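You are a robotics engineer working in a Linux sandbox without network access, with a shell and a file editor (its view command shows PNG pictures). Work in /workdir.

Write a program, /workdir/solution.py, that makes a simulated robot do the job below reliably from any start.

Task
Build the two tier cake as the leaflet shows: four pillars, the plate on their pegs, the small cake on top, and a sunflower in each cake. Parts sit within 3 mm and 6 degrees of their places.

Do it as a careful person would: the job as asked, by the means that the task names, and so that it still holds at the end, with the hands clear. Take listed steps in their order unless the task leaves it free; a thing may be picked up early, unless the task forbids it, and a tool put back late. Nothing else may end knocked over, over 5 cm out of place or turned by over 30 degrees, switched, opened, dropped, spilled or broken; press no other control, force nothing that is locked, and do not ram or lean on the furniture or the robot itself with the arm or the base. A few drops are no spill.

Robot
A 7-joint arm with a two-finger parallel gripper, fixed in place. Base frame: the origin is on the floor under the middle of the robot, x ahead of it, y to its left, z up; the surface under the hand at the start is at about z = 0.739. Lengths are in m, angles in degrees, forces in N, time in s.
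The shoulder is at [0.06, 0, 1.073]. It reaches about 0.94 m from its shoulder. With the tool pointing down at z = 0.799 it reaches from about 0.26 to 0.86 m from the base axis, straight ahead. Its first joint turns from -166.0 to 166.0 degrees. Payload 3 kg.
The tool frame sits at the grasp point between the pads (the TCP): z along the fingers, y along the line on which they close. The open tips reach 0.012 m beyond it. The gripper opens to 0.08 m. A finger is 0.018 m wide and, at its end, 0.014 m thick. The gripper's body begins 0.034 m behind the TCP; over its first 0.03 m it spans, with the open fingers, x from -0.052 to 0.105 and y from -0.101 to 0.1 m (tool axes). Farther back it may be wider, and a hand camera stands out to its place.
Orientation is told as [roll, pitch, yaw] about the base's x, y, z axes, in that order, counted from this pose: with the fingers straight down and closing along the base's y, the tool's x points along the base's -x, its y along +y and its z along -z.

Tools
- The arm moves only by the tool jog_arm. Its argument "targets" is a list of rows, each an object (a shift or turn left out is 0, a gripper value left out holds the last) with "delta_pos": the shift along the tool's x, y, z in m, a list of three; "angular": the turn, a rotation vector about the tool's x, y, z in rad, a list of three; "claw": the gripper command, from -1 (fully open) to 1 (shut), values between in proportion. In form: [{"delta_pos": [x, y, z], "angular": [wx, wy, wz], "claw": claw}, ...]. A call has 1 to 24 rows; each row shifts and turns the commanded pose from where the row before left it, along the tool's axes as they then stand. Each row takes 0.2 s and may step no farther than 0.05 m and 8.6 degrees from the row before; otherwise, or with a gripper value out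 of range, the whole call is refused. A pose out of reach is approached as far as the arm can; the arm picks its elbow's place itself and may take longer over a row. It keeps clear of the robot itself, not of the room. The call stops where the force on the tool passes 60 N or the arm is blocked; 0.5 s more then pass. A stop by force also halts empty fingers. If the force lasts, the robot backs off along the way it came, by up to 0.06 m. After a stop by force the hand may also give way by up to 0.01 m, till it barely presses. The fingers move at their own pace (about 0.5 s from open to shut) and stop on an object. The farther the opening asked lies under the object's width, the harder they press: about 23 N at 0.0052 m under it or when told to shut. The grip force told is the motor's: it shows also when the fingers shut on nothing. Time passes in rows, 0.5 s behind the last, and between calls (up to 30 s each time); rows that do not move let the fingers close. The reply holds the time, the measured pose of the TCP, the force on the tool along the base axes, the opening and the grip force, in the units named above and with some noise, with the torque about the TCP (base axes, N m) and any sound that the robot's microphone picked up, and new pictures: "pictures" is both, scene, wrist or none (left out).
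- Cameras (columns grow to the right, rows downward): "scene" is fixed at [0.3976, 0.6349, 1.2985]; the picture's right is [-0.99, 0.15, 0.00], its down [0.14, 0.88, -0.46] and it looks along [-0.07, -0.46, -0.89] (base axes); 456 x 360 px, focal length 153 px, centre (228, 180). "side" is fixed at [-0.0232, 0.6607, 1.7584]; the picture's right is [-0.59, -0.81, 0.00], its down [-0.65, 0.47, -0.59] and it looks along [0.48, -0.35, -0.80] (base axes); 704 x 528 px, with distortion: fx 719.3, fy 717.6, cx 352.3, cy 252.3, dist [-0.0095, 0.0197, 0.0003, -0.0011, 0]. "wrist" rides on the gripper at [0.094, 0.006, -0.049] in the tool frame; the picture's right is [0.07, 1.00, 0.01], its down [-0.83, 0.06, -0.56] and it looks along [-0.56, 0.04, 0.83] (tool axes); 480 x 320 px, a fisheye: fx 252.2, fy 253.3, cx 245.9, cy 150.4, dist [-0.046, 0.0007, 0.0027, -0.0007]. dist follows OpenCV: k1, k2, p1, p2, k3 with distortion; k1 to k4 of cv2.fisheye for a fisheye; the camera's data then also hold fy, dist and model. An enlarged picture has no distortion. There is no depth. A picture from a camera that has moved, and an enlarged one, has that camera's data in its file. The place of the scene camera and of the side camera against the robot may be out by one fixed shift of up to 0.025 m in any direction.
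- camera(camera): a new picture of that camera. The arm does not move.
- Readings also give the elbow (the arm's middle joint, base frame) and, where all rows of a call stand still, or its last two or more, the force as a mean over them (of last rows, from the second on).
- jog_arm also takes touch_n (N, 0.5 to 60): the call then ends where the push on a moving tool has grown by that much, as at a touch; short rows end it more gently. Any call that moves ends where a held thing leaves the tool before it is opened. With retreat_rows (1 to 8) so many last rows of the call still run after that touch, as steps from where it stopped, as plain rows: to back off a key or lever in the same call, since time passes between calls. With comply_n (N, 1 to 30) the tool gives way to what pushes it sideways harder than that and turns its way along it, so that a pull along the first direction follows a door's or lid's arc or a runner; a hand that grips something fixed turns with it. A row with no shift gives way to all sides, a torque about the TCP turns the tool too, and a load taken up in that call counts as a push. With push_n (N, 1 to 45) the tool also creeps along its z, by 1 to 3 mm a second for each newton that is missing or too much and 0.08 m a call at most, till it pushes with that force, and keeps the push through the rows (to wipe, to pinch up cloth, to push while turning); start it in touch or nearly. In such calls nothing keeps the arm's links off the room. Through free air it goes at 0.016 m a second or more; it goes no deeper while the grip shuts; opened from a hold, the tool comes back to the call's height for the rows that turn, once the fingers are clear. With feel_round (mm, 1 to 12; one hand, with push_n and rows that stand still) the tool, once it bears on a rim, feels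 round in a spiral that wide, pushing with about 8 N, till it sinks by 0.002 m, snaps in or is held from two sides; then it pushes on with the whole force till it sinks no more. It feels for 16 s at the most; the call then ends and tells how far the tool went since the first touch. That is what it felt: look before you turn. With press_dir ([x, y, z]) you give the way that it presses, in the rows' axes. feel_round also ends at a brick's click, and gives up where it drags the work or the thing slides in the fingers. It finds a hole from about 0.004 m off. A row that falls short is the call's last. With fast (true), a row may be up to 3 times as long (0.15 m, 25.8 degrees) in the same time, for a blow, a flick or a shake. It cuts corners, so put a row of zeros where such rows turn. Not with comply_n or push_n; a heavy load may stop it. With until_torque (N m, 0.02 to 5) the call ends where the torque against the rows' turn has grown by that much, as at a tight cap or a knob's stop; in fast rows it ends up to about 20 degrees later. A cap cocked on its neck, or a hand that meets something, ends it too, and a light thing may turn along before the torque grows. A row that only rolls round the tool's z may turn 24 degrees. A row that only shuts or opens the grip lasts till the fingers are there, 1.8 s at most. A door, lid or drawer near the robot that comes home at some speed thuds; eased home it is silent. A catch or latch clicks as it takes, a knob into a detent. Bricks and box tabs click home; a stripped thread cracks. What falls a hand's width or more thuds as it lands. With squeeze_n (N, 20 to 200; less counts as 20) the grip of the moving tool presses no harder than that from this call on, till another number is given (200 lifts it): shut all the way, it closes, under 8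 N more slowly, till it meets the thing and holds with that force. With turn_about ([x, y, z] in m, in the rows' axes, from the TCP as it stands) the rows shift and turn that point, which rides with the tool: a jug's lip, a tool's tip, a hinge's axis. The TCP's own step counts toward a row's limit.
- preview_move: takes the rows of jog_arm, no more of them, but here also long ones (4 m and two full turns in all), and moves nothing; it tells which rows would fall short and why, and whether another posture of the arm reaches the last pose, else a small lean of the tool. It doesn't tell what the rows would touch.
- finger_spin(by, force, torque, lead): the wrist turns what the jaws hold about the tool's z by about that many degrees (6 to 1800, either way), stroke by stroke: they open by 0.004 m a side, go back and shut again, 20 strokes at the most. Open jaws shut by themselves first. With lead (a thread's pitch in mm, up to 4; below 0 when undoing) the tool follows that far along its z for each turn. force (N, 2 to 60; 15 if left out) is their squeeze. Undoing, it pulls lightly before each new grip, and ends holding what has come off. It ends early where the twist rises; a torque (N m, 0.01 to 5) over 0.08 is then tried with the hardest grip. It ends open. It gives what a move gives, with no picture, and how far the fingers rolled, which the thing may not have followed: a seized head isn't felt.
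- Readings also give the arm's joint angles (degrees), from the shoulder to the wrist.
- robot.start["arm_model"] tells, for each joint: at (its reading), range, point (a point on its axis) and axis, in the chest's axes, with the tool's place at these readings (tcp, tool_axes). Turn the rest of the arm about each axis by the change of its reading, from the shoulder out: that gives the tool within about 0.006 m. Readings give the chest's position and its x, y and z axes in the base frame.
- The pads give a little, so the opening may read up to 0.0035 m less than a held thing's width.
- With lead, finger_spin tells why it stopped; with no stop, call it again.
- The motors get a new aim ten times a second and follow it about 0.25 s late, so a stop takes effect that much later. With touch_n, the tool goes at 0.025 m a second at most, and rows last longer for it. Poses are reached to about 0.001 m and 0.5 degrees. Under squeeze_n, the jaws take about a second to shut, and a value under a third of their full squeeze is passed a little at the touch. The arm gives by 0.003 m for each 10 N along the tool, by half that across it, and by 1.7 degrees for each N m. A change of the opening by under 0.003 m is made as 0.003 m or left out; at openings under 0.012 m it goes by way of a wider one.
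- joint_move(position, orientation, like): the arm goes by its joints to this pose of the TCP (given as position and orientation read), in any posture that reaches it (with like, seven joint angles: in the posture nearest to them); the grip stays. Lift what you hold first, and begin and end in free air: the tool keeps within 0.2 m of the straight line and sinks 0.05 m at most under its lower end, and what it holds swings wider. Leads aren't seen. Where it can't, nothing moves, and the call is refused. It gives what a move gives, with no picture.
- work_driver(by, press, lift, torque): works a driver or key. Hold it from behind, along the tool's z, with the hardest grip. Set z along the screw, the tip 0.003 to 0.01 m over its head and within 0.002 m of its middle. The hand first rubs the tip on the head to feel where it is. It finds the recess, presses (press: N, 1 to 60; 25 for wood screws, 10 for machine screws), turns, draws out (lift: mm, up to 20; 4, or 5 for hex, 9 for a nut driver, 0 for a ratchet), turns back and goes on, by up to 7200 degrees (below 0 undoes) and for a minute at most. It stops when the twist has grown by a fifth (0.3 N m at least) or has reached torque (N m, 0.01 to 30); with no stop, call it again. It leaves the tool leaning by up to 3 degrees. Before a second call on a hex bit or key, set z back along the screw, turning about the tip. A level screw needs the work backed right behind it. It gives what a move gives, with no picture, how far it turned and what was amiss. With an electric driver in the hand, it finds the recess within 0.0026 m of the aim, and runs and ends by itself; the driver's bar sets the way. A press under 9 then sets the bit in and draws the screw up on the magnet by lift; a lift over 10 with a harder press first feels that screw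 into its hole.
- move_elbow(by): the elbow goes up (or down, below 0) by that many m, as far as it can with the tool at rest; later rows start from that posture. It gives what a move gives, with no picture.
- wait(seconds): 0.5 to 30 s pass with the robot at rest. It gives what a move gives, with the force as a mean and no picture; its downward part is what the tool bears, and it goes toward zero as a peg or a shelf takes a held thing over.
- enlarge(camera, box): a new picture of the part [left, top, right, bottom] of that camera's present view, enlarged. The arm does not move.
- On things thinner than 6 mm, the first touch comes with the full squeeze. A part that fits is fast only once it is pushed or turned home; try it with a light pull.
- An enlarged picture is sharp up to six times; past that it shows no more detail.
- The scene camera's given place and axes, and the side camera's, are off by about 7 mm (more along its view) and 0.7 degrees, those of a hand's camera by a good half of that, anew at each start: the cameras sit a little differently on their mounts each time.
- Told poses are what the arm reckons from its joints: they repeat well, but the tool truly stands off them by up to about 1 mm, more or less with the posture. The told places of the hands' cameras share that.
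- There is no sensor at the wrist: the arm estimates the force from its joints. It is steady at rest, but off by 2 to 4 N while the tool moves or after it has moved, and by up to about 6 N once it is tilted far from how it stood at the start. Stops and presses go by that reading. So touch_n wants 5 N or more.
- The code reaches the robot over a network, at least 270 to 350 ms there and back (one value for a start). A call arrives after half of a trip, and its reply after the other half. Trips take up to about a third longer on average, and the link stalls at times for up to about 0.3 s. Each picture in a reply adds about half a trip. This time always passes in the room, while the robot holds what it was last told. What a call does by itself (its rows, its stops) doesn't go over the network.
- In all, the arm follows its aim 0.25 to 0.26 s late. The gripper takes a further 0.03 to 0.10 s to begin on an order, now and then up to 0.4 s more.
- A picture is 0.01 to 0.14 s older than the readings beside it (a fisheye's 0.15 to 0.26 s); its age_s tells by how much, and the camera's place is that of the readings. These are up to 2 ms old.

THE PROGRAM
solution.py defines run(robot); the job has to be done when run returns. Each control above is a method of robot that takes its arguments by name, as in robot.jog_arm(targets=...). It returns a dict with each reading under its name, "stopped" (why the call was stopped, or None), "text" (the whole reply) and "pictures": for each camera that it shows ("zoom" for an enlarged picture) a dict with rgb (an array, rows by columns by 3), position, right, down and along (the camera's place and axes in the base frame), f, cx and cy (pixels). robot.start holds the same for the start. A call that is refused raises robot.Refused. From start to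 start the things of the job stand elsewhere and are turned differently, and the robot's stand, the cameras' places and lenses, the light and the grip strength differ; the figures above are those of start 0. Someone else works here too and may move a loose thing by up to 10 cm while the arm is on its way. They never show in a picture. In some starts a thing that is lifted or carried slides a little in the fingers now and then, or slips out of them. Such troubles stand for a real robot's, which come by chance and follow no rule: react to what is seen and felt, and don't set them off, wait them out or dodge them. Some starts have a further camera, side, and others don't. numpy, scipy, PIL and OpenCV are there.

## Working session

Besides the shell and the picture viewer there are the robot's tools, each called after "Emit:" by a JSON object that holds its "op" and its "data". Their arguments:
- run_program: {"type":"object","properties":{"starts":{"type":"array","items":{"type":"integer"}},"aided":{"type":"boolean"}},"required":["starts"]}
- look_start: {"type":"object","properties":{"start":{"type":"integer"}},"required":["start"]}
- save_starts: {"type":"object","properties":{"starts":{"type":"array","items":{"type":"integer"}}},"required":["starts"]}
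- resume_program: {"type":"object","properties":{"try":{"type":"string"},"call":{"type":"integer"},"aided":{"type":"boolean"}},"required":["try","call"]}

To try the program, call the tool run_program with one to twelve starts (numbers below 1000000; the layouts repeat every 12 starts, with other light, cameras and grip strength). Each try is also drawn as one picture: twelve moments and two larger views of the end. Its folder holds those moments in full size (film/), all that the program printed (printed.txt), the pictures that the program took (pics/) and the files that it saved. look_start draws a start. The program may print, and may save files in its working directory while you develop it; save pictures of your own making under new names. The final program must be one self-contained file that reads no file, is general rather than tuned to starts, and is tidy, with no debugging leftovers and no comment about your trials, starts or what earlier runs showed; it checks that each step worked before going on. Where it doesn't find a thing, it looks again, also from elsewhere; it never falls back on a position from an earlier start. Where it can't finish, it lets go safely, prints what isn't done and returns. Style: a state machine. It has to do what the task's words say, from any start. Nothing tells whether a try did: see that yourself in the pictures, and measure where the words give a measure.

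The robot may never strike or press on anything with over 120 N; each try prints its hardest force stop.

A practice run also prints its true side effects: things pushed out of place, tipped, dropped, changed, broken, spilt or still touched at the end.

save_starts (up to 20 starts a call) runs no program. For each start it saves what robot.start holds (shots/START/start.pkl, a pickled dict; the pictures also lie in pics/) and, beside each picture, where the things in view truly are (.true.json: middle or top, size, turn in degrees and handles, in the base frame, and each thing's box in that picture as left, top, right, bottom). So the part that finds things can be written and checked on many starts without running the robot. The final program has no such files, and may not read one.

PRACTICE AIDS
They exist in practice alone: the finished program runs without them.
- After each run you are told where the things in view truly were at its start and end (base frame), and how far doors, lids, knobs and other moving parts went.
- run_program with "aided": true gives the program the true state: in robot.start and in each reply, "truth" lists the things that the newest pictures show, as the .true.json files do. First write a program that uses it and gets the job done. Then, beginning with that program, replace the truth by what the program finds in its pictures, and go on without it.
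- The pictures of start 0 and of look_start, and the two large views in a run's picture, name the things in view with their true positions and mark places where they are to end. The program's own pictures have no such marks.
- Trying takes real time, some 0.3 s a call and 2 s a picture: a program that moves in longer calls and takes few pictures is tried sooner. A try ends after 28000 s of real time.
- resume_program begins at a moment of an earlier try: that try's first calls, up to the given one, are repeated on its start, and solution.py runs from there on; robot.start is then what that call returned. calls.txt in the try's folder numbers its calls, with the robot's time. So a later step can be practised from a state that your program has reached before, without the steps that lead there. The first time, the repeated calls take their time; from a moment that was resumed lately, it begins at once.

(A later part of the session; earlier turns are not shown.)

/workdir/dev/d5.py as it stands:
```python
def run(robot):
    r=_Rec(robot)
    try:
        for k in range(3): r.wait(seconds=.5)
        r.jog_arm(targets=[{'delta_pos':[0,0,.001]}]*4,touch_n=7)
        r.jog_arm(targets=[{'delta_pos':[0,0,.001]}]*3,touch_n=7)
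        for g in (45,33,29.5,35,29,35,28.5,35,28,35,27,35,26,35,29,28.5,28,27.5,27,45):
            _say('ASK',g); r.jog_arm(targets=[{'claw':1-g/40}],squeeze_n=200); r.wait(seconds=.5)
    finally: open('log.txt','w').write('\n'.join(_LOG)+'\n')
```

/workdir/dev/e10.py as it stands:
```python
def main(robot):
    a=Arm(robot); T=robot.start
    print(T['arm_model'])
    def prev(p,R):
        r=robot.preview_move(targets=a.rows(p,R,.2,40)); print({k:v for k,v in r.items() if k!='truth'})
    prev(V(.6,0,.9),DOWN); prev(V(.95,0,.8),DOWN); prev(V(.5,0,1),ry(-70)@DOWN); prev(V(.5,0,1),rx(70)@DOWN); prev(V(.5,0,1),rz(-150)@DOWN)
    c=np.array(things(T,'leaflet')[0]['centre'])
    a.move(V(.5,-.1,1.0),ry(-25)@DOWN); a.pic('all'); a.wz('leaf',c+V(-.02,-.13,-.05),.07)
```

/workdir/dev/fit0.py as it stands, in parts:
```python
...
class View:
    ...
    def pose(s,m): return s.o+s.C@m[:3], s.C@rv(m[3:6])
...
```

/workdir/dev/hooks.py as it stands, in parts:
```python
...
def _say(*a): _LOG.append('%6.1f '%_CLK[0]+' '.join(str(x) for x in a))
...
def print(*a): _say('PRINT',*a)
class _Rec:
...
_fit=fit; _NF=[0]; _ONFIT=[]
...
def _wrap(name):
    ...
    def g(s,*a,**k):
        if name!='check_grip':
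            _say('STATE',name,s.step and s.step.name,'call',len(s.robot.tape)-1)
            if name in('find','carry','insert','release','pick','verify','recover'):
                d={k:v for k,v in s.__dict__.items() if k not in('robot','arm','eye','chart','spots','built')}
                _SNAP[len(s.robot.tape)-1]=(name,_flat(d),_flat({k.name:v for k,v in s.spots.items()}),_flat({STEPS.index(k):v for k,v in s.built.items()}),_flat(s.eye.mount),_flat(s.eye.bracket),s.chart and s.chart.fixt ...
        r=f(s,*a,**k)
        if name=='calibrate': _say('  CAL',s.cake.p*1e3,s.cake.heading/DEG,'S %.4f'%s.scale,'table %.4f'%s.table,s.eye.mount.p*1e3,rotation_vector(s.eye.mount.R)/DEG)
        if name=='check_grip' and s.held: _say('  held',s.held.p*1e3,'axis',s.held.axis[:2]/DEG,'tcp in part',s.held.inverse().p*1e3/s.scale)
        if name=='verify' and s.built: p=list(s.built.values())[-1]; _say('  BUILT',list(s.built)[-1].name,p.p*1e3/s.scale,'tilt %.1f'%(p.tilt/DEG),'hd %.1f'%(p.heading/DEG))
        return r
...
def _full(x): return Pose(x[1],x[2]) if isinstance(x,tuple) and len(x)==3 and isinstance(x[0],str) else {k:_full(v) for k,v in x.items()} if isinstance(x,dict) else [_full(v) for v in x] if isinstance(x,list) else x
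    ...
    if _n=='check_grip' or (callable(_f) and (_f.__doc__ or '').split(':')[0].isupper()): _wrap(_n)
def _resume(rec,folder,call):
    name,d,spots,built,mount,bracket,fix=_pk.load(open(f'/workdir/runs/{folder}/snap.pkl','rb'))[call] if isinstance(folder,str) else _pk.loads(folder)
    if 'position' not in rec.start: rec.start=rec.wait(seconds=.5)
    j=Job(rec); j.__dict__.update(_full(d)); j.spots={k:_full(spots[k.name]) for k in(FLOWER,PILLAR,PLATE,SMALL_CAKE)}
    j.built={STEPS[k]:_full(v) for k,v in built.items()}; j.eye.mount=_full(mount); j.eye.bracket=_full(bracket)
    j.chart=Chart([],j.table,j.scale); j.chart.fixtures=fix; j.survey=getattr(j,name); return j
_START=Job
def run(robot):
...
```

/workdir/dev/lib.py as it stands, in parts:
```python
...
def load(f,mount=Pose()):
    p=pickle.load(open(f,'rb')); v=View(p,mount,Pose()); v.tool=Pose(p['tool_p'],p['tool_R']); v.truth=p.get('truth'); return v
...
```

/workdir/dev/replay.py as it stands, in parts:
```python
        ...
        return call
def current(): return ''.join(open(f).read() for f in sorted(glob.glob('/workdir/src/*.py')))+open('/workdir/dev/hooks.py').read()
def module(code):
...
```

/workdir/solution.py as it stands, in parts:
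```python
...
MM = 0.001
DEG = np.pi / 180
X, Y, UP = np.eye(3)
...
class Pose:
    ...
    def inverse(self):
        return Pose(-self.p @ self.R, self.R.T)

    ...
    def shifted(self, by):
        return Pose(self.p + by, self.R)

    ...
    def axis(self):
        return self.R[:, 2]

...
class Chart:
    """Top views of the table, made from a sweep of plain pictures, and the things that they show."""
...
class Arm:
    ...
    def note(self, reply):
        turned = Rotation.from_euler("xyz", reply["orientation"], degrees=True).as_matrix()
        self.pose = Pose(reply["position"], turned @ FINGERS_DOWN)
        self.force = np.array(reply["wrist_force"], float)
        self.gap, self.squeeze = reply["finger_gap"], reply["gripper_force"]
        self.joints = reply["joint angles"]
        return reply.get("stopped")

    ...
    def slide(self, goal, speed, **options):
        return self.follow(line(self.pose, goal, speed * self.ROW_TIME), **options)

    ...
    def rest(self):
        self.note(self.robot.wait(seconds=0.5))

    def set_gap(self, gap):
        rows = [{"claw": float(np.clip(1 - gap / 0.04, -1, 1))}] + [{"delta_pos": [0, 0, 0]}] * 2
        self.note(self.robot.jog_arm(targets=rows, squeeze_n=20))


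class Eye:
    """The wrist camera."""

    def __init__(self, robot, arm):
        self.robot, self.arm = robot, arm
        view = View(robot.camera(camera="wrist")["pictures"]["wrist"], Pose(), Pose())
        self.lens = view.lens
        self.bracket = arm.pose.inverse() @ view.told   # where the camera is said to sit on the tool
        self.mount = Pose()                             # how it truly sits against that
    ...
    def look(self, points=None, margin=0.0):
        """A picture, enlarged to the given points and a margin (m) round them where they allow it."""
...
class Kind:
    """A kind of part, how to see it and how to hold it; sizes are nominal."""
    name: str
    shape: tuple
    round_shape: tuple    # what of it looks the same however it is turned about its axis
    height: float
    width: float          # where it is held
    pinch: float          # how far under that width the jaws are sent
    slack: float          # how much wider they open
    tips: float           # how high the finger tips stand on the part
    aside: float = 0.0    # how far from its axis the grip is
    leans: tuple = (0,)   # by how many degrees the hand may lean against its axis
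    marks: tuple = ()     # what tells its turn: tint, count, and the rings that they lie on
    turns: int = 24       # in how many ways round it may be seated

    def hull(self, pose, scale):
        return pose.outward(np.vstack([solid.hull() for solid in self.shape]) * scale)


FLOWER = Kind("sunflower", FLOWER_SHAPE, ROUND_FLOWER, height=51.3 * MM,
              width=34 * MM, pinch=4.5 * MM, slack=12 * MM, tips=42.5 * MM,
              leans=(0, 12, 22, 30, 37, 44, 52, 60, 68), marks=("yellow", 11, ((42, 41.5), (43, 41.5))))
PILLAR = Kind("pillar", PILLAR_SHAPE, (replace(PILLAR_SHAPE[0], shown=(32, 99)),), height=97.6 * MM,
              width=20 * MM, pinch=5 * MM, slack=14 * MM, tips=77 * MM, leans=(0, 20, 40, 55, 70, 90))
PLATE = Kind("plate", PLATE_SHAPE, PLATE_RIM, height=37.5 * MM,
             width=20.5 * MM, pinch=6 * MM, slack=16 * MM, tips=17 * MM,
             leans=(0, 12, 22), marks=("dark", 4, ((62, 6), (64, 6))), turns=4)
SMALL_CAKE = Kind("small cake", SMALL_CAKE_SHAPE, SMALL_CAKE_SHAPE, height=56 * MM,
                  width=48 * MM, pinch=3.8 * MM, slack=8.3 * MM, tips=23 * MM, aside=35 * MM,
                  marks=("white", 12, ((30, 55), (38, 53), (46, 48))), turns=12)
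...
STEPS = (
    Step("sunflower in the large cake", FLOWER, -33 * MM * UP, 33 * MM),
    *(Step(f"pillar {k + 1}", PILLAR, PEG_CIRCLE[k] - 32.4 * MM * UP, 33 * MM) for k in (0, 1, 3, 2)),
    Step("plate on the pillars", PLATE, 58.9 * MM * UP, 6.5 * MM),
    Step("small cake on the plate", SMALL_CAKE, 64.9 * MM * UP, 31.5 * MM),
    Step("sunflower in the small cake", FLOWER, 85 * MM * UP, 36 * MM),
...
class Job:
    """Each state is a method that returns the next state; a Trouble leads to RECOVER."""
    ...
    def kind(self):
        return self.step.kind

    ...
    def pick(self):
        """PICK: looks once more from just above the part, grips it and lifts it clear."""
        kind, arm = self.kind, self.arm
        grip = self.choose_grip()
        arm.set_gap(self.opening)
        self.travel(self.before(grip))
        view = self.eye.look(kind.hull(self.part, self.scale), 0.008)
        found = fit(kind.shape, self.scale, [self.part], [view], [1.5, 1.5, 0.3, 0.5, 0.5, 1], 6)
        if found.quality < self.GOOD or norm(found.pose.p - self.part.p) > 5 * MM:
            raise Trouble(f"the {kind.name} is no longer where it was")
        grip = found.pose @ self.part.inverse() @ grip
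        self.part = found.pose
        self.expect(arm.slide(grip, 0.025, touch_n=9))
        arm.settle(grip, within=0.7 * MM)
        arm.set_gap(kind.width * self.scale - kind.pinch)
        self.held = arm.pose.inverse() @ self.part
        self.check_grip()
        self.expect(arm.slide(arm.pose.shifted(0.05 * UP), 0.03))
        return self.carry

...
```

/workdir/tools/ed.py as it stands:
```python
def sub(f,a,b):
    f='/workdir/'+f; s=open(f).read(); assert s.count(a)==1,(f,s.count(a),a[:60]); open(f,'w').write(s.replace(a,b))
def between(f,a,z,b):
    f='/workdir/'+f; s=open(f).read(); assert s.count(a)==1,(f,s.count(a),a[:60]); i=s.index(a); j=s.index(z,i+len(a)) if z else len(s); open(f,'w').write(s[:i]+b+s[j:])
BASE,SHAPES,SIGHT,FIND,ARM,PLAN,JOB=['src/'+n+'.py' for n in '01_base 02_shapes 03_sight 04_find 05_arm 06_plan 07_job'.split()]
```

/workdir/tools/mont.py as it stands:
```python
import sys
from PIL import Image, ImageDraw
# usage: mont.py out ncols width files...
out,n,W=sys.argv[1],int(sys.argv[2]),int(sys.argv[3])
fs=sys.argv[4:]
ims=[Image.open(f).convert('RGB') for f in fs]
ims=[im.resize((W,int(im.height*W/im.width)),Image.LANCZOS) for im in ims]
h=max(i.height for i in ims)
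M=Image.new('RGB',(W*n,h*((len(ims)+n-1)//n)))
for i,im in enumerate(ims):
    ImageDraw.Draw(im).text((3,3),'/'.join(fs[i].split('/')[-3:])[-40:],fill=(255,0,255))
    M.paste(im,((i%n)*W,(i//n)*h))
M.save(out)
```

```bash
cd /workdir && d=$(ls -d runs/* | tail -1); echo $d; sed -E 's/\[[-0-9., ]*\] \[[-0-9., ]*\] F/F/' $d/log.txt | cut -c1-150
```

```text
runs/021_start4
 138.1  #1 wait 0 {'seconds': 0.5} F [0.7, -1.9, -0.2] gap 0.0293 2.0   j67,-8
 139.5  #2 wait 0 {'seconds': 0.5} F [0.9, -1.8, -0.2] gap 0.0293 2.2   j67,-8
 140.8  #3 wait 0 {'seconds': 0.5} F [0.8, -1.8, -0.2] gap 0.0293 2.7   j67,-8
 142.4  #4 jog_ 4 {'touch_n': 7} F [0.3, -0.6, -1.4] gap 0.0293 2.5   j69,-10
 142.4     true sunflower pick [0.341, 0.463, 0.824] yaw 89.0 tilt 2 [0.797, 0.851]
 143.8  #5 jog_ 3 {'touch_n': 7} F [-0.1, -0.9, -1.1] gap 0.0293 2.2   j69,-10
 143.8     true sunflower pick [0.341, 0.463, 0.821] yaw 89.0 tilt 2 [0.794, 0.848]
 143.8 ASK 45
 145.1  #6 jog_ 1 {'squeeze_n': 200} F [-0.2, -1.0, -0.7] gap 0.0454 0.0   j69,-10
 145.1     true sunflower pick [0.341, 0.463, 0.818] yaw 92.0 tilt 0 [0.793, 0.843]
 146.4  #7 wait 0 {'seconds': 0.5} F [-0.2, -0.9, -0.8] gap 0.0454 0.1   j69,-10
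 146.4 ASK 33
 152.3  #8 jog_ 1 {'squeeze_n': 200} F [0.0, -0.9, -0.6] gap 0.0335 0.9   j69,-10
 153.6  #9 wait 0 {'seconds': 0.5} F [-0.1, -0.8, -0.7] gap 0.0335 0.0   j69,-10
 153.6 ASK 29.5
 155.4  #10 jog_ 1 {'squeeze_n': 200} F [-0.1, -0.8, -0.6] gap 0.0301 3.4   j69,-10
 156.7  #11 wait 0 {'seconds': 0.5} F [-0.2, -0.8, -0.8] gap 0.0301 0.8   j69,-10
 156.7 ASK 35
 157.9  #12 jog_ 1 {'squeeze_n': 200} F [-0.1, -0.9, -0.7] gap 0.0346 0.1   j69,-10
 159.3  #13 wait 0 {'seconds': 0.5} F [-0.2, -0.8, -0.8] gap 0.0346 0.0   j69,-10
 159.3 ASK 29
 160.6  #14 jog_ 1 {'squeeze_n': 200} F [-0.3, -0.7, -0.8] gap 0.0307 5.0   j69,-10
 161.9  #15 wait 0 {'seconds': 0.5} F [-0.2, -0.8, -0.7] gap 0.0295 3.6   j69,-10
 161.9 ASK 35
 163.2  #16 jog_ 1 {'squeeze_n': 200} F [-0.1, -0.8, -0.8] gap 0.0356 0.0   j69,-10
 164.4  #17 wait 0 {'seconds': 0.5} F [-0.1, -0.9, -0.7] gap 0.0356 0.1   j69,-10
 164.4 ASK 28.5
 165.7  #18 jog_ 1 {'squeeze_n': 200} F [-0.3, -0.7, -0.7] gap 0.03 6.2   j69,-10
 167.0  #19 wait 0 {'seconds': 0.5} F [-0.1, -0.8, -0.6] gap 0.0291 4.0   j69,-10
 167.0 ASK 35
 168.3  #20 jog_ 1 {'squeeze_n': 200} F [-0.3, -0.8, -0.7] gap 0.0351 0.1   j69,-10
 169.7  #21 wait 0 {'seconds': 0.5} F [-0.2, -0.8, -0.7] gap 0.0351 0.0   j69,-10
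 169.7 ASK 28
 171.6  #22 jog_ 1 {'squeeze_n': 200} F [-0.3, -0.8, -0.7] gap 0.0293 3.6   j69,-10
 172.9  #23 wait 0 {'seconds': 0.5} F [-0.3, -0.7, -0.7] gap 0.0291 3.4   j69,-10
 172.9 ASK 35
 174.2  #24 jog_ 1 {'squeeze_n': 200} F [-0.2, -0.8, -0.6] gap 0.0351 0.1   j69,-10
 175.5  #25 wait 0 {'seconds': 0.5} F [-0.2, -0.9, -0.6] gap 0.0351 0.1   j69,-10
 175.5 ASK 27
 176.8  #26 jog_ 1 {'squeeze_n': 200} F [-0.4, -0.6, -0.6] gap 0.0293 8.5   j69,-10
 178.1  #27 wait 0 {'seconds': 0.5} F [-0.2, -0.6, -0.5] gap 0.0284 3.9   j69,-10
 178.1 ASK 35
 179.3  #28 jog_ 1 {'squeeze_n': 200} F [-0.3, -0.6, -0.5] gap 0.0354 0.2   j69,-10
 180.7  #29 wait 0 {'seconds': 0.5} F [-0.2, -0.8, -0.5] gap 0.0354 0.0   j69,-10
 180.7 ASK 26
 181.9  #30 jog_ 1 {'squeeze_n': 200} F [-0.4, -0.5, -0.6] gap 0.0288 11.2   j69,-10
 183.3  #31 wait 0 {'seconds': 0.5} F [-0.3, -0.7, -0.5] gap 0.0274 5.3   j69,-10
 183.3 ASK 35
 184.5  #32 jog_ 1 {'squeeze_n': 200} F [-0.3, -0.6, -0.5] gap 0.0356 0.1   j69,-10
 185.8  #33 wait 0 {'seconds': 0.5} F [-0.3, -0.5, -0.3] gap 0.0356 0.1   j69,-10
 185.8 ASK 29
 187.1  #34 jog_ 1 {'squeeze_n': 200} F [-0.2, -0.6, -0.4] gap 0.0307 6.0   j69,-10
 188.4  #35 wait 0 {'seconds': 0.5} F [-0.2, -0.5, -0.4] gap 0.0295 3.3   j69,-10
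 188.4 ASK 28.5
 189.4  #36 jog_ 1 {'squeeze_n': 200} F [-0.3, -0.6, -0.4] gap 0.0294 2.7   j69,-10
 190.8  #37 wait 0 {'seconds': 0.5} F [-0.2, -0.6, -0.4] gap 0.0294 2.3   j69,-10
 190.8 ASK 28
 192.0  #38 jog_ 1 {'squeeze_n': 200} F [-0.2, -0.6, -0.4] gap 0.0294 3.0   j69,-10
 193.3  #39 wait 0 {'seconds': 0.5} F [-0.2, -0.6, -0.4] gap 0.0294 3.3   j69,-10
 193.3 ASK 27.5
 194.5  #40 jog_ 1 {'squeeze_n': 200} F [-0.2, -0.6, -0.3] gap 0.0287 4.7   j69,-10
 195.8  #41 wait 0 {'seconds': 0.5} F [-0.3, -0.7, -0.3] gap 0.0284 4.3   j69,-10
 195.8 ASK 27
 196.8  #42 jog_ 1 {'squeeze_n': 200} F [-0.3, -0.7, -0.3] gap 0.0284 4.2   j69,-10
 198.1  #43 wait 0 {'seconds': 0.5} F [-0.2, -0.7, -0.3] gap 0.0284 4.7   j69,-10
 198.1 ASK 45
 199.4  #44 jog_ 1 {'squeeze_n': 200} F [-0.2, -0.5, -0.3] gap 0.0454 0.0   j69,-10
 200.8  #45 wait 0 {'seconds': 0.5} F [-0.2, -0.6, -0.3] gap 0.0454 0.1   j69,-10
```

```bash
cd /workdir && python - <<'E'
import pickle
t=pickle.load(open('/workdir/runs/020_start4/tape.pkl','rb'))
k=t[79][1]; print(k['targets'][:2]); print(t[79][2]['text'][-200:])
open('dev/d5.py','w').write('''
def run(robot):
    r=_Rec(robot)
    try:
        r.jog_arm(**%r)
        for k in range(3): r.wait(seconds=.5)
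        r.jog_arm(targets=[{'delta_pos':[0,0,-.001]}]*3,touch_n=7)
    finally: open('log.txt','w').write('\\n'.join(_LOG)+'\\n')
'''%k)
E
./mk dev/d5.py
```

```text
[{'delta_pos': [1.1190315330478207e-05, -2.194200797407675e-05, 0.0009949399775611711], 'angular': [-2.5481318905830568e-05, 4.013736148621462e-05, -9.081568865225297e-05]}, {'delta_pos': [1.1152374850831315e-05, -2.196634582220247e-05, 0.0009949398665282105], 'angular': [-2.548131890582761e-05, 4.013736148621456e-05, -9.081568865231748e-05]}]
.0]
chest position: [0.0001, -0.0001, 1.0729]
chest axes: [[1.0, 0.0, 0.0], [0.0, 1.0, 0.0], [0.0, 0.0, 1.0]]
stopped in row 1: the held thing left the tool; the commanded pose is now the measured one
```

Emit:
{"op": "resume_program", "data": {"try": "020_start4", "call": 78, "aided": true}}

```text
start 4: the program ran to its end; ended at 146 s after 5 calls; force stops 0; side effects: tc flower0 is still touched; picture: runs/022_start4/film.png
truly, at the start (base frame, m): large lemon ring cake middle [0.343, 0.462, 0.779], turned -9.0 degrees; white cake pillar middle [0.063, 0.554, 0.786], turned -100.0 degrees; white cake pillar middle [0.102, 0.587, 0.786], turned -93.0 degrees; white cake pillar middle [0.142, 0.62, 0.786], turned -42.0 degrees; white cake pillar middle [0.181, 0.653, 0.786], turned 56.0 degrees; sunflower pick middle [-0.078, 0.668, 0.757], turned 119.0 degrees; white separator plate middle [0.629, 0.292, 0.75], turned -54.0 degrees; red velvet top tier middle [0.505, 0.143, 0.788], turned -24.0 degrees; sunflower pick middle [0.096, 0.822, 0.757], turned 95.0 degrees; pillar block middle [0.122, 0.603, 0.751], turned -50.0 degrees; flower block middle [0.101, 0.717, 0.76], turned 130.0 degrees
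truly, at the end (base frame, m): large lemon ring cake middle [0.341, 0.464, 0.779], turned -9.0 degrees; white cake pillar middle [0.063, 0.554, 0.786], turned -100.0 degrees; white cake pillar middle [0.102, 0.587, 0.786], turned -93.0 degrees; white cake pillar middle [0.142, 0.62, 0.786], turned -42.0 degrees; white cake pillar middle [0.181, 0.653, 0.786], turned 56.0 degrees; sunflower pick middle [0.34, 0.463, 0.82], turned 90.0 degrees; white separator plate middle [0.629, 0.292, 0.75], turned -54.0 degrees; red velvet top tier middle [0.505, 0.143, 0.788], turned -24.0 degrees; sunflower pick middle [0.096, 0.822, 0.757], turned 95.0 degrees; pillar block middle [0.122, 0.603, 0.751], turned -50.0 degrees; flower block middle [0.101, 0.717, 0.76], turned 130.0 degrees; leaflet middle [0.744, 0.561, 0.858], turned -41.0 degrees
```

```bash
cd /workdir && d=$(ls -d runs/* | tail -1); echo $d; cat $d/log.txt | cut -c1-190
```

```text
runs/022_start4
 140.2  #1 jog_ 13 {'touch_n': 7} [0.3417, 0.4629, 0.8452] [1.0, -0.6, 65.0] F [1.3, -2.2, 1.3] gap 0.0301 3.4   j69,-10
 140.2     true sunflower pick [0.341, 0.464, 0.818] yaw 90.0 tilt 1 [0.792, 0.844]
 141.6  #2 wait 0 {'seconds': 0.5} [0.3412, 0.4625, 0.8443] [1.2, -0.5, 65.0] F [0.0, -0.8, -0.3] gap 0.0307 4.9   j69,-10
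 141.6     true large lemon ring cake [0.34, 0.464, 0.778] yaw -9.0 tilt 0 [0.732, 0.825]
 142.9  #3 wait 0 {'seconds': 0.5} [0.3413, 0.4627, 0.8444] [1.2, -0.6, 65.0] F [-0.7, 0.5, -0.4] gap 0.0305 4.7   j69,-10
 144.2  #4 wait 0 {'seconds': 0.5} [0.3413, 0.4627, 0.8445] [1.2, -0.6, 65.0] F [0.5, 0.7, -0.4] gap 0.0304 4.8   j69,-10
 145.7  #5 jog_ 3 {'touch_n': 7} [0.3414, 0.4628, 0.8466] [1.2, -0.6, 65.0] F [0.3, -0.5, -0.7] gap 0.0298 3.5   j69,-10
 145.7     true sunflower pick [0.34, 0.463, 0.82] yaw 90.0 tilt 1 [0.794, 0.846]
```

```bash
cd /workdir && cat > /tmp/e.py <<'E'
exec(open('/workdir/tools/ed.py').read())
between(ARM,'    def set_gap(','class Eye','''    def set_gap(self, gap):
        rows = [{"claw": float(np.clip(1 - gap / 0.04, -1, 1))}] + [{"delta_pos": [0, 0, 0]}] * 2
        self.note(self.robot.jog_arm(targets=rows))

    def close_on(self, width, force):
        """Closes little by little on a thing of about that width, until it is held with that force."""
        for gap in np.arange(width, max(width - 16 * MM, 0), -1.6 * MM):
            self.set_gap(gap)
            if self.squeeze > force:
                break


''')
sub(JOB,'arm.set_gap(kind.width * self.scale - kind.pinch)','arm.close_on(kind.width * self.scale, kind.force)')
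sub(PLAN,'    pinch: float          # how far under that width the jaws are sent','    force: float          # how hard it is held')
sub(PLAN,'pinch=4.5 * MM','force=4.3'); sub(PLAN,'pinch=5 * MM','force=14'); sub(PLAN,'pinch=6 * MM','force=14'); sub(PLAN,'pinch=3.8 * MM','force=5.3')
between('dev/hooks.py','def _resume(','_START=Job','''def _resume(rec,blob):
    name,d,spots,built,mount,bracket,fix=_pk.loads(__import__('zlib').decompress(blob))
    rec.start=rec.wait(seconds=.5)
    j=Job(rec); j.__dict__.update(_full(d)); j.spots={k:_full(spots[k.name]) for k in(FLOWER,PILLAR,PLATE,SMALL_CAKE)}
    j.built={STEPS[k]:_full(v) for k,v in built.items()}; j.eye.mount=_full(mount); j.eye.bracket=_full(bracket)
    j.chart=Chart([],j.table,j.scale); j.chart.fixtures=fix; j.survey=getattr(j,name); return j
''')
E
python /tmp/e.py
cat > mr <<'E'
#!/bin/bash
# mr run call [extra.py]: solution.py that resumes at a state of an earlier run
cd /workdir; python - $1 $2 <<'P'
import pickle,sys,zlib
b=zlib.compress(pickle.dumps(pickle.load(open(f'runs/{sys.argv[1]}/snap.pkl','rb'))[int(sys.argv[2])]))
open('/tmp/res.py','w').write(f'\n_START=lambda rec:_resume(rec,{b!r})\n')
P
shift 2; ./mk /tmp/res.py "$@"
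E
chmod +x mr
cat > dev/d6.py <<'E'
def _carry(j):
    a=j.arm
    def see(tag):
        v=j.eye.look(); best=[]
        for kx in np.arange(0,.24,.02):
            v.squash=kx; G=_fit(j.kind.shape,j.scale,[v.tool@H],[v],[5,5,5,5,5,5],6,v.tool); best.append((np.median(abs(G.traces[0].misses)),kx,G))
        m,kx,G=min(best,key=lambda b:b[0]); h=v.tool.inverse()@G.pose
        _say('Q',tag,'squash',kx,'mad %.2f q %.2f'%(m,G.quality),h.p*1e3,h.axis[:2]/DEG)
    H=a.pose.shifted(-.05*UP).inverse()@j.part; _say('Q prior',H.p*1e3)
    see('up'); a.slide(a.pose.shifted(.1*UP),.1); a.slide(a.pose.shifted(-.1*UP),.1); j.robot.wait(seconds=15); see('later')
    a.slide(a.pose.shifted(-.047*UP),.02)
    for g in (40,38,36,34): a.set_gap(g*MM); a.rest()
    see('hard')
    a.set_gap(j.opening); see('open'); j.robot.wait(seconds=3); see('open')
    a.close_on(j.kind.width*j.scale,5.3); see('again'); a.set_gap(j.opening); a.slide(a.pose.shifted(.06*UP),.02); a.rest()
Job.carry=_carry; Job.check_grip=lambda j:None
E
./mr 020_start2 299 dev/d6.py
```

```text
(no output)
```

Emit:
{"op": "resume_program", "data": {"try": "020_start2", "call": 299, "aided": true}}

```text
start 2: the program crashed; ended at 538 s after 17 calls; force stops 0; side effects: tc upper broken; tc upper is still touched; picture: runs/023_start2/film.png
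truly, at the start (base frame, m): large lemon ring cake middle [0.326, 0.396, 0.785], turned -67.0 degrees; white cake pillar middle [0.163, 0.547, 0.792], turned 34.0 degrees; white cake pillar middle [0.21, 0.573, 0.792], turned -147.0 degrees; white cake pillar middle [0.256, 0.6, 0.792], turned -168.0 degrees; white cake pillar middle [0.303, 0.626, 0.792], turned 162.0 degrees; sunflower pick middle [-0.034, 0.696, 0.762], turned 100.0 degrees; white separator plate middle [0.664, 0.132, 0.755], turned -113.0 degrees; red velvet top tier middle [0.47, 0.007, 0.793], turned -146.0 degrees; sunflower pick middle [0.07, 0.779, 0.762], turned 13.0 degrees; flower block middle [0.095, 0.652, 0.755], turned -52.0 degrees; pillar block middle [0.233, 0.587, 0.755], turned -60.0 degrees
truly, at the end (base frame, m): large lemon ring cake middle [0.326, 0.396, 0.785], turned -67.0 degrees; white cake pillar middle [0.35, 0.456, 0.85], turned 12.0 degrees; white cake pillar middle [0.266, 0.42, 0.85], turned -154.0 degrees; white cake pillar middle [0.386, 0.372, 0.85], turned 162.0 degrees; white cake pillar middle [0.302, 0.337, 0.85], turned 140.0 degrees; sunflower pick middle [0.326, 0.397, 0.825], turned 60.0 degrees; white separator plate middle [0.325, 0.396, 0.913], turned -67.0 degrees; red velvet top tier middle [0.473, 0.006, 0.793], turned -152.0 degrees; sunflower pick middle [0.07, 0.779, 0.762], turned 13.0 degrees; round riser middle [0.475, -0.016, 0.75], turned -50.0 degrees
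Traceback (most recent call last):
  File "solution.py", line 1248, in run
    _pk.dump(rec.tape,open('tape.pkl','wb')); _pk.dump(_SNAP,open('snap.pkl','wb')); open('log.txt','w').write('\n'.join(_LOG)+'\n')
                                              ~~~~~~~~^^^^^^^^^^^^^^^^^^^^^^^^^^^^^
_pickle.PicklingError: Can't pickle <class '<run_path>.Job'>: import of module '<run_path>' failed
```

```bash
cd /workdir && d=$(ls -d runs/* | tail -1); echo $d; sed -E 's/\] \[[-0-9., ]*\] F/] F/' $d/log.txt | sed -n '/STATE/,$p' | cut -c1-150
```

```text
runs/023_start2sed: can't read runs/023_start2/log.txt: No such file or directory
```

```bash
cd /workdir && sed -i "s/not in('robot','arm','eye','chart','spots','built')/not in('robot','arm','eye','chart','spots','built','survey')/; s/_pk.dump(rec.tape,open('tape.pkl','wb')); _pk.dump(_SNAP,open('snap.pkl','wb')); open('log.txt','w').write('\\\\n'.join(_LOG)+'\\\\n')/open('log.txt','w').write('\\\\n'.join(_LOG)+'\\\\n'); _pk.dump(rec.tape,open('tape.pkl','wb')); _pk.dump(_SNAP,open('snap.pkl','wb'))/" dev/hooks.py && tail -2 dev/hooks.py && python - <<'E'
import pickle
t=pickle.load(open('/workdir/runs/023_start2/tape.pkl','rb'))
for n,k,r in t[1:]:
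    print(n,[round(40*(1-x['claw']),1) for x in k.get('targets',[]) if 'claw' in x],r.get('clock'),r.get('position'),r.get('wrist_force'),r.get('finger_gap'),r.get('gripper_force'),r['stopped'])
print(t[-1][2]['text'])
E
```

```text
        if not hasattr(type(robot),'offline_tape'):
            open('log.txt','w').write('\n'.join(_LOG)+'\n'); _pk.dump(rec.tape,open('tape.pkl','wb')); _pk.dump(_SNAP,open('snap.pkl','wb'))
wait [] 511.6 [0.4078, -0.0957, 0.9655] [-1.4, -1.3, -1.6] 0.0372 0.1 None
camera [] None None None None None None
preview_move [] None None None None None None
jog_arm [57.4] 514.3 [0.4078, -0.0957, 0.9655] [-1.3, -1.4, -1.6] 0.0572 0.1 None
jog_arm [] 516.8 [0.4664, 0.0425, 0.8699] [-0.9, -1.5, -2.4] 0.0572 0.0 None
wait [] 518.1 [0.4664, 0.0423, 0.8701] [-0.8, -1.6, -2.4] 0.0572 0.0 None
enlarge [] None None None None None None
jog_arm [] 522.6 [0.4662, 0.0424, 0.7993] [-0.7, -2.0, -1.0] 0.0572 0.1 None
jog_arm [49.1] 524.6 [0.4661, 0.0423, 0.7995] [-1.1, -1.9, -1.3] 0.0486 1.9 stopped in row 3: the held thing left the tool; the commanded pose is now the measured one
jog_arm [47.5] 526.3 [0.4661, 0.0424, 0.7994] [-0.8, -1.7, -1.1] 0.0473 0.5 None
jog_arm [45.9] 527.9 [0.4661, 0.0424, 0.7994] [-0.7, -1.9, -0.9] 0.0463 1.2 None
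jog_arm [44.3] 529.4 [0.4661, 0.0424, 0.7993] [-0.6, -1.8, -1.5] 0.0442 2.5 stopped in row 3: the held thing left the tool; the commanded pose is now the measured one
jog_arm [42.7] 531.1 [0.466, 0.0421, 0.7995] [-2.2, -2.6, -2.0] 0.0429 1.4 stopped in row 3: the held thing left the tool; the commanded pose is now the measured one
jog_arm [41.1] 533.2 [0.4679, 0.0429, 0.8022] [-1.5, -3.0, -2.0] 0.0419 3.7 stopped in row 3: the held thing left the tool; the commanded pose is now the measured one
jog_arm [39.5] 535.0 [0.4679, 0.043, 0.8026] [-1.5, -3.3, -2.0] 0.04 4.9 None
jog_arm [37.9] 536.6 [0.4678, 0.043, 0.8023] [-1.7, -3.4, -1.9] 0.0382 7.2 None
jog_arm [] 537.3 [0.4674, 0.0425, 0.8034] [-2.0, -2.9, -1.3] 0.0377 2.9 stopped in row 1: the held thing left the tool; the commanded pose is now the measured one
clock: 537.3
position: [0.4674, 0.0425, 0.8034]
orientation: [-0.3, -0.1, 9.3]
wrist_force: [-2.0, -2.9, -1.3]
moment: [0.36, -0.26, -0.19]
finger_gap: 0.0377
gripper_force: 2.9
joint angles: [6.6, 12.6, -0.6, 153.6, -0.7, 13.7, -2.6]
elbow: [0.2089, 0.016, 1.363]
joints allow a turn about the tool's z of: [170.0, -250.0]
chest position: [-0.0002, -0.0, 1.0728]
chest axes: [[1.0, 0.0, 0.0002], [0.0, 1.0, 0.0], [-0.0002, 0.0, 1.0]]
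stopped in row 1: the held thing left the tool; the commanded pose is now the measured one
```

```bash
cd /workdir && cat dev/e6.py dev/e7.py dev/e8.py dev/e10.py| cut -c1-220 | head -90; ls runs/00[6-9]*/ runs/01[013]*/ | tr '\n' ' ' | cut -c1-1500
```

```text
def main(robot):
    a=Arm(robot); T=robot.start
    a.show=lambda tag:(print('   !',a.st['stopped'],a.st['wrist_force']) if a.st['stopped'] else None)
    def tr(tag,key,near=None):
        r=robot.camera(camera='side'); ts=things(r,key)
        if not ts: ts=things(robot.camera(camera='wrist'),key)
        near=a.p if near is None else near
        t=min(ts,key=lambda t:np.linalg.norm(np.array(t['centre'])-near)); s=a.st
        print(tag,t['centre'],t['yaw'],t['tilt'],t['foot_top_z'],'tcp',a.p,'F',s['wrist_force'],s['finger_gap'],s['gripper_force'])
        return t
    L=things(T,'large')[0]; c=np.array(L['centre']); tz,c[2]=L['foot_top_z']; S=L['size'][0]/.276; b=bearing(c)
    def go(p,R,H):
        a.move(V(*a.cp[:2],max(H,a.cp[2]))); a.move(V(p[0],p[1],H),R); a.move(p,R)
    def pick(key,t,h,R,op,H,nm,sq=200):
        p=V(*t['centre'][:2],t['foot_top_z'][0]+h)
        a.grip(op); go(p+V(0,0,.04),R,H); a.move(p,step=.01); a.take(robot.wait(seconds=.5))
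        a.grip(0,squeeze_n=sq); a.move(p+V(0,0,.05),step=.008); tr(nm+' held',key)
    def put(key,p,R,H,op,nm,over,half,dz):
        go(p+V(0,0,over),R,H); a.take(robot.wait(seconds=.5)); a.wz(nm,a.p-V(0,0,dz),half)
        a.move(p,touch_n=6,step=.002); tr(nm+' in',key)
        a.grip(op); a.move(a.cp+V(0,0,.05),step=.01); t=tr(nm+' left',key); a.wz(nm+'_left',p,.07); return t
    fl=sorted(things(T,'sunflower'),key=lambda t:np.hypot(*t['centre'][:2]))
    H=c[2]+.13
    pick('sunf',fl[0],.0385*S+.012,rz(bearing(fl[0]['centre']))@DOWN,.055,H,'fl',20)
    put('sunf',c+V(0,0,.01),rz(b)@DOWN,H,.05,'fl',.05,.06,.014)
    H=c[2]+.19
    for k,t in enumerate(things(T,'white cake pillar')):
        h=(.088,.080,.072,.084)[k]*S
        pick('cake pillar',t,h,rz(17)@DOWN,.036,H,f'p{k}')
        put('cake pillar',c+rz(L['yaw']+45+90*k)@V(.063*S,0,0)+V(0,0,h-.036*S),rz(b)@DOWN,H,.032,f'p{k}',.045,.05,.04)
    t=things(T,'separator')[0]; y0=bearing(t['centre']); y1=y0+L['yaw']-t['yaw']; y1=b+(y1-b+45)%90-45
    pick('separ',t,.024*S,rz(y0)@DOWN,.04,H,'pl')
    t=put('separ',c+V(0,0,.078*S),rz(y1)@DOWN,H,.04,'pl',.018,.1,.02)
    P=V(*t['centre'][:2],t['foot_top_z'][1])
    t=things(T,'red velvet')[0]; R=rz(bearing(t['centre']))@DOWN; d=.021*S
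    t=dict(t); t['centre']=np.array(t['centre'])+R[:,1]*.036
    pick('red',t,.056*S-d,R,.058,H,'sm',20)
    t=tr('sm up','red'); rel=a.R.T@(np.array(t['centre'])-a.p); print(rel)
    R=rz(b)@DOWN; p=P-R@rel; p[2]=P[2]+.003
    put('red',p,R,H+.02,.058,'sm',.045,.1,.03)
    a.zoom_at('end','side',P-V(0,0,.05),.15)
def main(robot):
    a=Arm(robot); a.take(robot.wait(seconds=.5)); a.cp,a.cR=a.p,a.R
    a.show=lambda tag:(print('   !',a.st['stopped'][:70],a.st['wrist_force']) if a.st['stopped'] else None)
    def tr(tag,key='sunf',nm=None):
        r=a.pic(nm,'wrist',[150,160,330,320]) if nm else robot.camera(camera='wrist')
        t=min(things(r,key),key=lambda t:np.linalg.norm(np.array(t['centre'])-a.p)); s=a.st
        print(tag,t['yaw'],t['tilt'],'rel',np.round(a.R.T@(np.array(t['centre'])-a.p)*1e3,1),'F',s['wrist_force'],s['finger_gap'],s['gripper_force'])
        return t
    def gs(g,**kw):
        a.grip(g,**kw); o=[(a.st['finger_gap'],a.st['gripper_force'])]
        for i in range(2): a.take(robot.wait(seconds=1)); o.append((a.st['finger_gap'],a.st['gripper_force']))
        print('  ask',g,o)
    R=rz(27)@DOWN
    for k,(h,gaps) in enumerate(((.040,(.035,.032)),(.037,(.034,)),(.037,(.031,)),(.037,(0,)),(.034,(.032,)),(.043,(.031,)))):
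        print('== tips at',h)
        a.grip(.045); p=V(.4539,.2015,.804+h+.012)
        a.move(p+V(0,0,.02),R); a.move(p,step=.004); a.take(robot.wait(seconds=.5)); tr('at')
        for g in gaps: gs(g,squeeze_n=20)
        a.move(p+V(0,0,.015),step=.004); a.take(robot.wait(seconds=3)); tr('up',nm=f'up{k}')
        a.move(p+V(0,0,.002),step=.004); a.grip(.045); a.move(p+V(0,0,.02),step=.004); tr('left')
def main(robot):
    a=Arm(robot); T=robot.start
    a.show=lambda tag:(print('   !',a.st['stopped'][:70],a.st['wrist_force']) if a.st['stopped'] else None)
    def tr(tag):
        r=robot.camera(camera='wrist'); t=things(r,'red velvet')[0]; s=a.st
        if tag: print('  ',tag,t['yaw'],t['tilt'],'rel',np.round(a.R.T@(np.array(t['centre'])-a.p)*1e3,1),'Fz',s['wrist_force'][2],s['finger_gap'],s['gripper_force'])
        return t
    def gs(g,**kw):
        a.grip(g,**kw); o=[(a.st['finger_gap'],a.st['gripper_force'])]
        for i in range(1): a.take(robot.wait(seconds=1)); o.append((a.st['finger_gap'],a.st['gripper_force']))
        print('  ask',round(g,4),o)
    t=things(T,'red velvet')[0]; c0=np.array(t['centre']); top=t['foot_top_z'][1]; S=t['size'][0]/.145
    R=rz(bearing(c0))@DOWN; y=R[:,1]
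    a.move(V(*a.cp[:2],1.05),rz(bearing(a.cp))@DOWN); a.move(V(c0[0],c0[1],1.0),R)
    for depth,ask in ((.020,.045),(.020,.043),(.024,.0465),(.024,.045),(.027,.0465),(.024,.0435),(.027,.045)):
        print('== depth',depth,'ask',ask)
        a.grip(0.056*S)
        t=tr(''); c=np.array(t['centre'])
        p=V(c[0],c[1],top-depth*S)+y*0.035*S
        a.move(p+V(0,0,.04),R); a.move(p,R,touch_n=6,step=.003)
        gs(ask*S,squeeze_n=20); tr('shut')
        a.move(a.cp+V(0,0,.012),step=0.002); a.take(robot.wait(seconds=8)); t=tr('lifted')
        a.move(a.cp-V(0,0,max(0,t['centre'][2]-c0[2]-.001)),step=0.001)
        a.grip(0.056*S)
        a.move(a.cp+V(0,0,.05),step=0.005); t=tr('')
        if t['centre'][2]>c0[2]+.01: print('STUCK'); return
def main(robot):
    a=Arm(robot); T=robot.start
    print(T['arm_model'])
runs/006_start0/: after.pkl after.png afters.pkl afters.png calls.txt film film.png in.pkl in.png ins.pkl ins.png pics printed.txt solution.py up.pkl up.png ups.pkl ups.png  runs/007_start0/: after.pkl after.png afters.pkl afters.png cal0.pkl cal0.png cal1.pkl cal1.png cal2.pkl cal2.png cal3.pkl cal3.png cal4.pkl cal4.png cal5.pkl cal5.png cal6.pkl cal6.png cal7.pkl cal7.png calls.txt film film.png pics printed.txt solution.py up.pkl up.png ups.pkl ups.png  runs/008_start0/: calls.txt film film.png pics printed.txt solution.py  runs/008_start9/: calls.txt film film.png pics printed.txt solution.py  runs/009_start0/: calls.txt end.pkl end.png film film.png fl.pkl fl.png fl_left.pkl fl_left.png p0.pkl p0.png p0_left.pkl p0_left.png p1.pkl p1.png p1_left.pkl p1_left.png p2.pkl p2.png p2_left.pkl p2_left.png p3.pkl p3.png p3_left.pkl p3_left.png pics pl.pkl pl.png pl_left.pkl pl_left.png printed.txt sm.pkl sm.png sm_left.pkl sm_left.png solution.py  runs/010_start0/: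 calls.txt film film.png pics printed.txt solution.py up0.pkl up0.png up1.pkl up1.png up2.pkl up2.png up3.pkl up3.png up4.pkl up4.png up5.pkl up5.png  runs/011_start0/: calls.txt film film.png pics printed.txt solution.py  runs/011_start9/: calls.txt film film.png pics printed.txt solution.py  runs/013_start0/: all.pkl all.png calls.txt film film.png leaf.pkl leaf.png pics printed.txt solution.py 
```

```bash
cd /workdir && ls runs/023_start2/film; python tools/mont.py /tmp/a.png 2 700 $(ls runs/023_start2/film/*.png | tail -2)
```

```text
00_0s.png
01_27s.png
02_54s.png
03_78s.png
04_103s.png
05_136s.png
06_183s.png
07_228s.png
08_284s.png
09_352s.png
10_438s.png
11_538s.png
```

View /tmp/a.png

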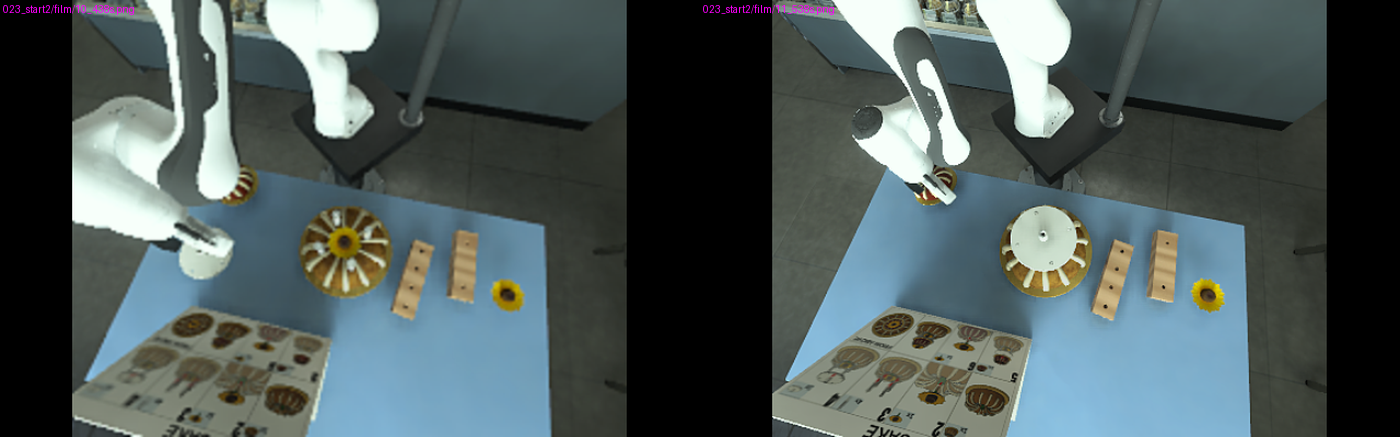

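```bash
cd /workdir && for d in 011_start0 011_start9 008_start0 008_start9; do echo "#### $d"; cut -c1-150 runs/$d/printed.txt | head -32; done; echo '#### 009'; grep -E '^sm|^\[' runs/009_start0/printed.txt | cut -c1-170; echo '### 013'; cut -c1-170 runs/013_start0/printed.txt | head -20; cat dev/e9.py | cut -c1-200
```

```text
#### 011_start0
== depth 0.02 ask 0.045
  ask 0.0466 [(0.0488, 12.6), (0.0478, 5.3)]
   shut 104.0 0 rel [ -0.4 -36.5   7.7] Fz 5.2 0.0478 5.3
   ! stopped in row 7: the held thing left the tool; the commanded pose is  [-0.2, 0.5, -4.3]
   lifted 102.0 3 rel [  0.6 -37.6   9. ] Fz -0.9 0.0475 2.5
STUCK


























#### 011_start9
== depth 0.02 ask 0.045
  ask 0.0438 [(0.0462, 14.9), (0.0443, 10.0)]
   shut -56.0 0 rel [ -0.7 -34.6   8. ] Fz 1.9 0.0443 10.0
   lifted -56.0 0 rel [  0.1 -33.8   8.5] Fz -1.5 0.044 8.9
== depth 0.02 ask 0.043
  ask 0.0418 [(0.0464, 15.8), (0.0435, 15.0)]
   shut -56.0 0 rel [ -0.1 -34.6   6.8] Fz 2.2 0.0435 15.0
   lifted -56.0 0 rel [ -0.3 -34.9   7.4] Fz -1.9 0.0432 12.7
== depth 0.024 ask 0.0465
  ask 0.0452 [(0.0473, 15.1), (0.0456, 8.6)]
   shut -55.0 0 rel [ -0.7 -33.6   2.2] Fz 1.4 0.0456 8.6
   ! stopped in row 6: the held thing left the tool; the commanded pose is  [0.1, 0.0, -0.7]
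   lifted -55.0 0 rel [ -0.1 -33.7   2.4] Fz -1.4 0.0454 7.1
== depth 0.024 ask 0.045
  ask 0.0438 [(0.047, 15.7), (0.0448, 9.8)]
   shut -51.0 0 rel [ -0.7 -33.6   2.8] Fz 4.1 0.0448 9.8
   lifted -51.0 0 rel [ -0.7 -34.    2.9] Fz -1.2 0.0446 8.7
== depth 0.027 ask 0.0465
  ask 0.0452 [(0.047, 12.7), (0.0456, 8.2)]
   shut -52.0 1 rel [  0.  -34.   -0.6] Fz 2.5 0.0456 8.2
   ! stopped in row 7: the held thing left the tool; the commanded pose is  [1.6, 0.9, -1.8]
   lifted -52.0 2 rel [ -0.4 -33.8  -1.2] Fz -1.7 0.0454 6.4
== depth 0.024 ask 0.0435
  ask 0.0423 [(0.0462, 16.2), (0.0435, 14.1)]
   shut -49.0 0 rel [  0.1 -34.1   3.5] Fz 2.3 0.0435 14.1
   lifted -49.0 1 rel [ -0.7 -34.3   3.3] Fz -3.8 0.0432 12.0
== depth 0.027 ask 0.045
  ask 0.0438 [(0.0467, 15.0), (0.0448, 10.6)]
   shut -49.0 2 rel [ -0.3 -34.1   0.4] Fz 6.7 0.0448 10.6
   lifted -48.0 2 rel [ -0.8 -35.   -0.3] Fz -3.6 0.047 23.1


#### 008_start0
== depth 0.014 tilt 0
start [0.386, -0.138, 0.797] 104.0 0 [0.768, 0.826] rel [ -0.9  -0.  203. ] F [0.0, 1.4, 0.5] 0.062 0.1 None
shut [0.386, -0.14, 0.797] 105.0 1 [0.767, 0.827] rel [ -1.5 -37.1  14.3] F [0.7, 0.9, -0.5] 0.041 16.6 None
lifted [0.385, -0.139, 0.809] 102.0 6 [0.77, 0.849] rel [  0.2 -36.8  17.7] F [0.6, 0.5, -4.5] 0.0371 16.0 None
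open [0.386, -0.139, 0.796] 102.0 1 [0.765, 0.827] rel [ -0.1 -36.7  23.7] F [1.4, 1.1, 0.1] 0.0417 3.4 None
away [0.386, -0.137, 0.797] 104.0 0 [0.768, 0.826] rel [  0.9 -33.8  69.9] F [-0.2, 1.2, -0.3] 0.0404 0.0 None
== depth 0.018 tilt 0
start [0.386, -0.137, 0.797] 104.0 0 [0.768, 0.826] rel [  0.9 -33.8  69.9] F [-0.4, 1.2, -0.5] 0.0624 0.1 None
shut [0.385, -0.139, 0.797] 103.0 0 [0.768, 0.827] rel [ -0.3 -37.4   8.6] F [0.7, 0.3, -0.2] 0.0433 15.0 None
lifted [0.385, -0.138, 0.811] 103.0 1 [0.779, 0.842] rel [  0.  -36.7   9.2] F [0.2, 0.0, -4.3] 0.0384 15.9 None
open [0.384, -0.139, 0.797] 102.0 0 [0.768, 0.827] rel [  0.5 -37.6   9.3] F [0.6, 0.0, 3.4] 0.0454 4.5 None
away [0.385, -0.139, 0.845] 102.0 0 [0.816, 0.875] rel [ -0.  -37.3   9.6] F [0.1, 1.9, -4.4] 0.0455 5.1 None




















#### 008_start9
== depth 0.014 tilt 0
start [0.447, -0.283, 0.794] -56.0 0 [0.766, 0.821] rel [ -0.7   1.  206.9] F [1.0, 2.2, 1.8] 0.0621 0.0 None
shut [0.447, -0.283, 0.794] -56.0 0 [0.766, 0.821] rel [  0.4 -34.6  14. ] F [3.0, 2.2, -0.3] 0.0429 15.8 None
lifted [0.447, -0.283, 0.807] -56.0 3 [0.775, 0.839] rel [ -0.1 -34.8  16.7] F [-0.2, 1.6, -2.4] 0.041 16.1 None
open [0.447, -0.284, 0.795] -54.0 2 [0.764, 0.825] rel [ -0.1 -35.6  15.6] F [-0.4, 1.3, -0.8] 0.047 0.0 None
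away [0.447, -0.284, 0.841] -54.0 2 [0.81, 0.872] rel [ -0.5 -35.2  15.5] F [1.1, -0.3, -1.0] 0.047 0.3 None


























#### 009
sm held [0.384, -0.137, 0.845] 103.0 1 [0.813, 0.876] tcp [ 0.3984 -0.1038  0.8535] F [0.0, 0.1, -3.4] 0.0419 16.6
sm up [0.384, -0.138, 0.845] 103.0 1 [0.814, 0.876] tcp [ 0.3984 -0.1038  0.8535] F [0.0, 0.1, -3.4] 0.0419 16.6
[-0.00028177 -0.03712197  0.00843386]
sm in [0.601, 0.036, 0.808] 153.0 1 [0.776, 0.839] tcp [0.5842 0.0685 0.8165] F [0.7, 1.3, -3.7] 0.0404 16.5
sm left [0.602, 0.031, 0.855] 152.0 3 [0.821, 0.889] tcp [0.5836 0.0684 0.8641] F [1.3, 0.0, -3.8] 0.0584 0.1
### 013
{'at': [-6.59, -17.74, -1.7, 145.97, -0.65, 51.75, -7.8], 'range': [[-164.0, 164.0], [-99.0, 99.0], [-164.0, 164.0], [6.0, 174.0], [-164.0, 164.0], [-33.0, 179.0], [-209.
{'stopped': None, 'text': 'every row is in reach', 'every row is in reach': '', 'pictures': {}}
{'stopped': None, 'text': 'would fall short: row 3 (row 3: the arm is stretched; short by 0.092 m and 0.0 degrees; no clear posture reaches the last pose from here)', 'wo
{'stopped': None, 'text': 'every row is in reach', 'every row is in reach': '', 'pictures': {}}
{'stopped': None, 'text': 'every row is in reach', 'every row is in reach': '', 'pictures': {}}
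{'stopped': None, 'text': 'every row is in reach', 'every row is in reach': '', 'pictures': {}}
 err [-0.4  0.2  0. ] 0.37 t 3.3 [0.4996, -0.0998, 1.0] [0.3, -24.9, 0.1] F [0.0, 1.4, -2.9] M [-0.24, -0.09, 0.04] gap 0.08 0.0 q [-2.0, -18.5, -11.2, 159.0, 9.4, 15.2, 













def main(robot):
    a=Arm(robot); T=robot.start
    b0=bearing(a.p); bc=bearing(things(T,'large')[0]['centre'])
    a.move(V(*a.cp[:2],1.12))
    def at(b): return V(.06,0,1.12)+rz(b)@V(.38,0,0),rz(b)@DOWN
    a.move(*at(b0))
    bs=[b0+25*k for k in range(-8,9) if abs(b0+25*k-bc)<75]
    for b in np.linspace(b0,bs[0],4)[1:]: a.move(*at(b))
    for k,b in enumerate(bs):
        a.move(*at(b)); a.pic(f'sw{k}')
```

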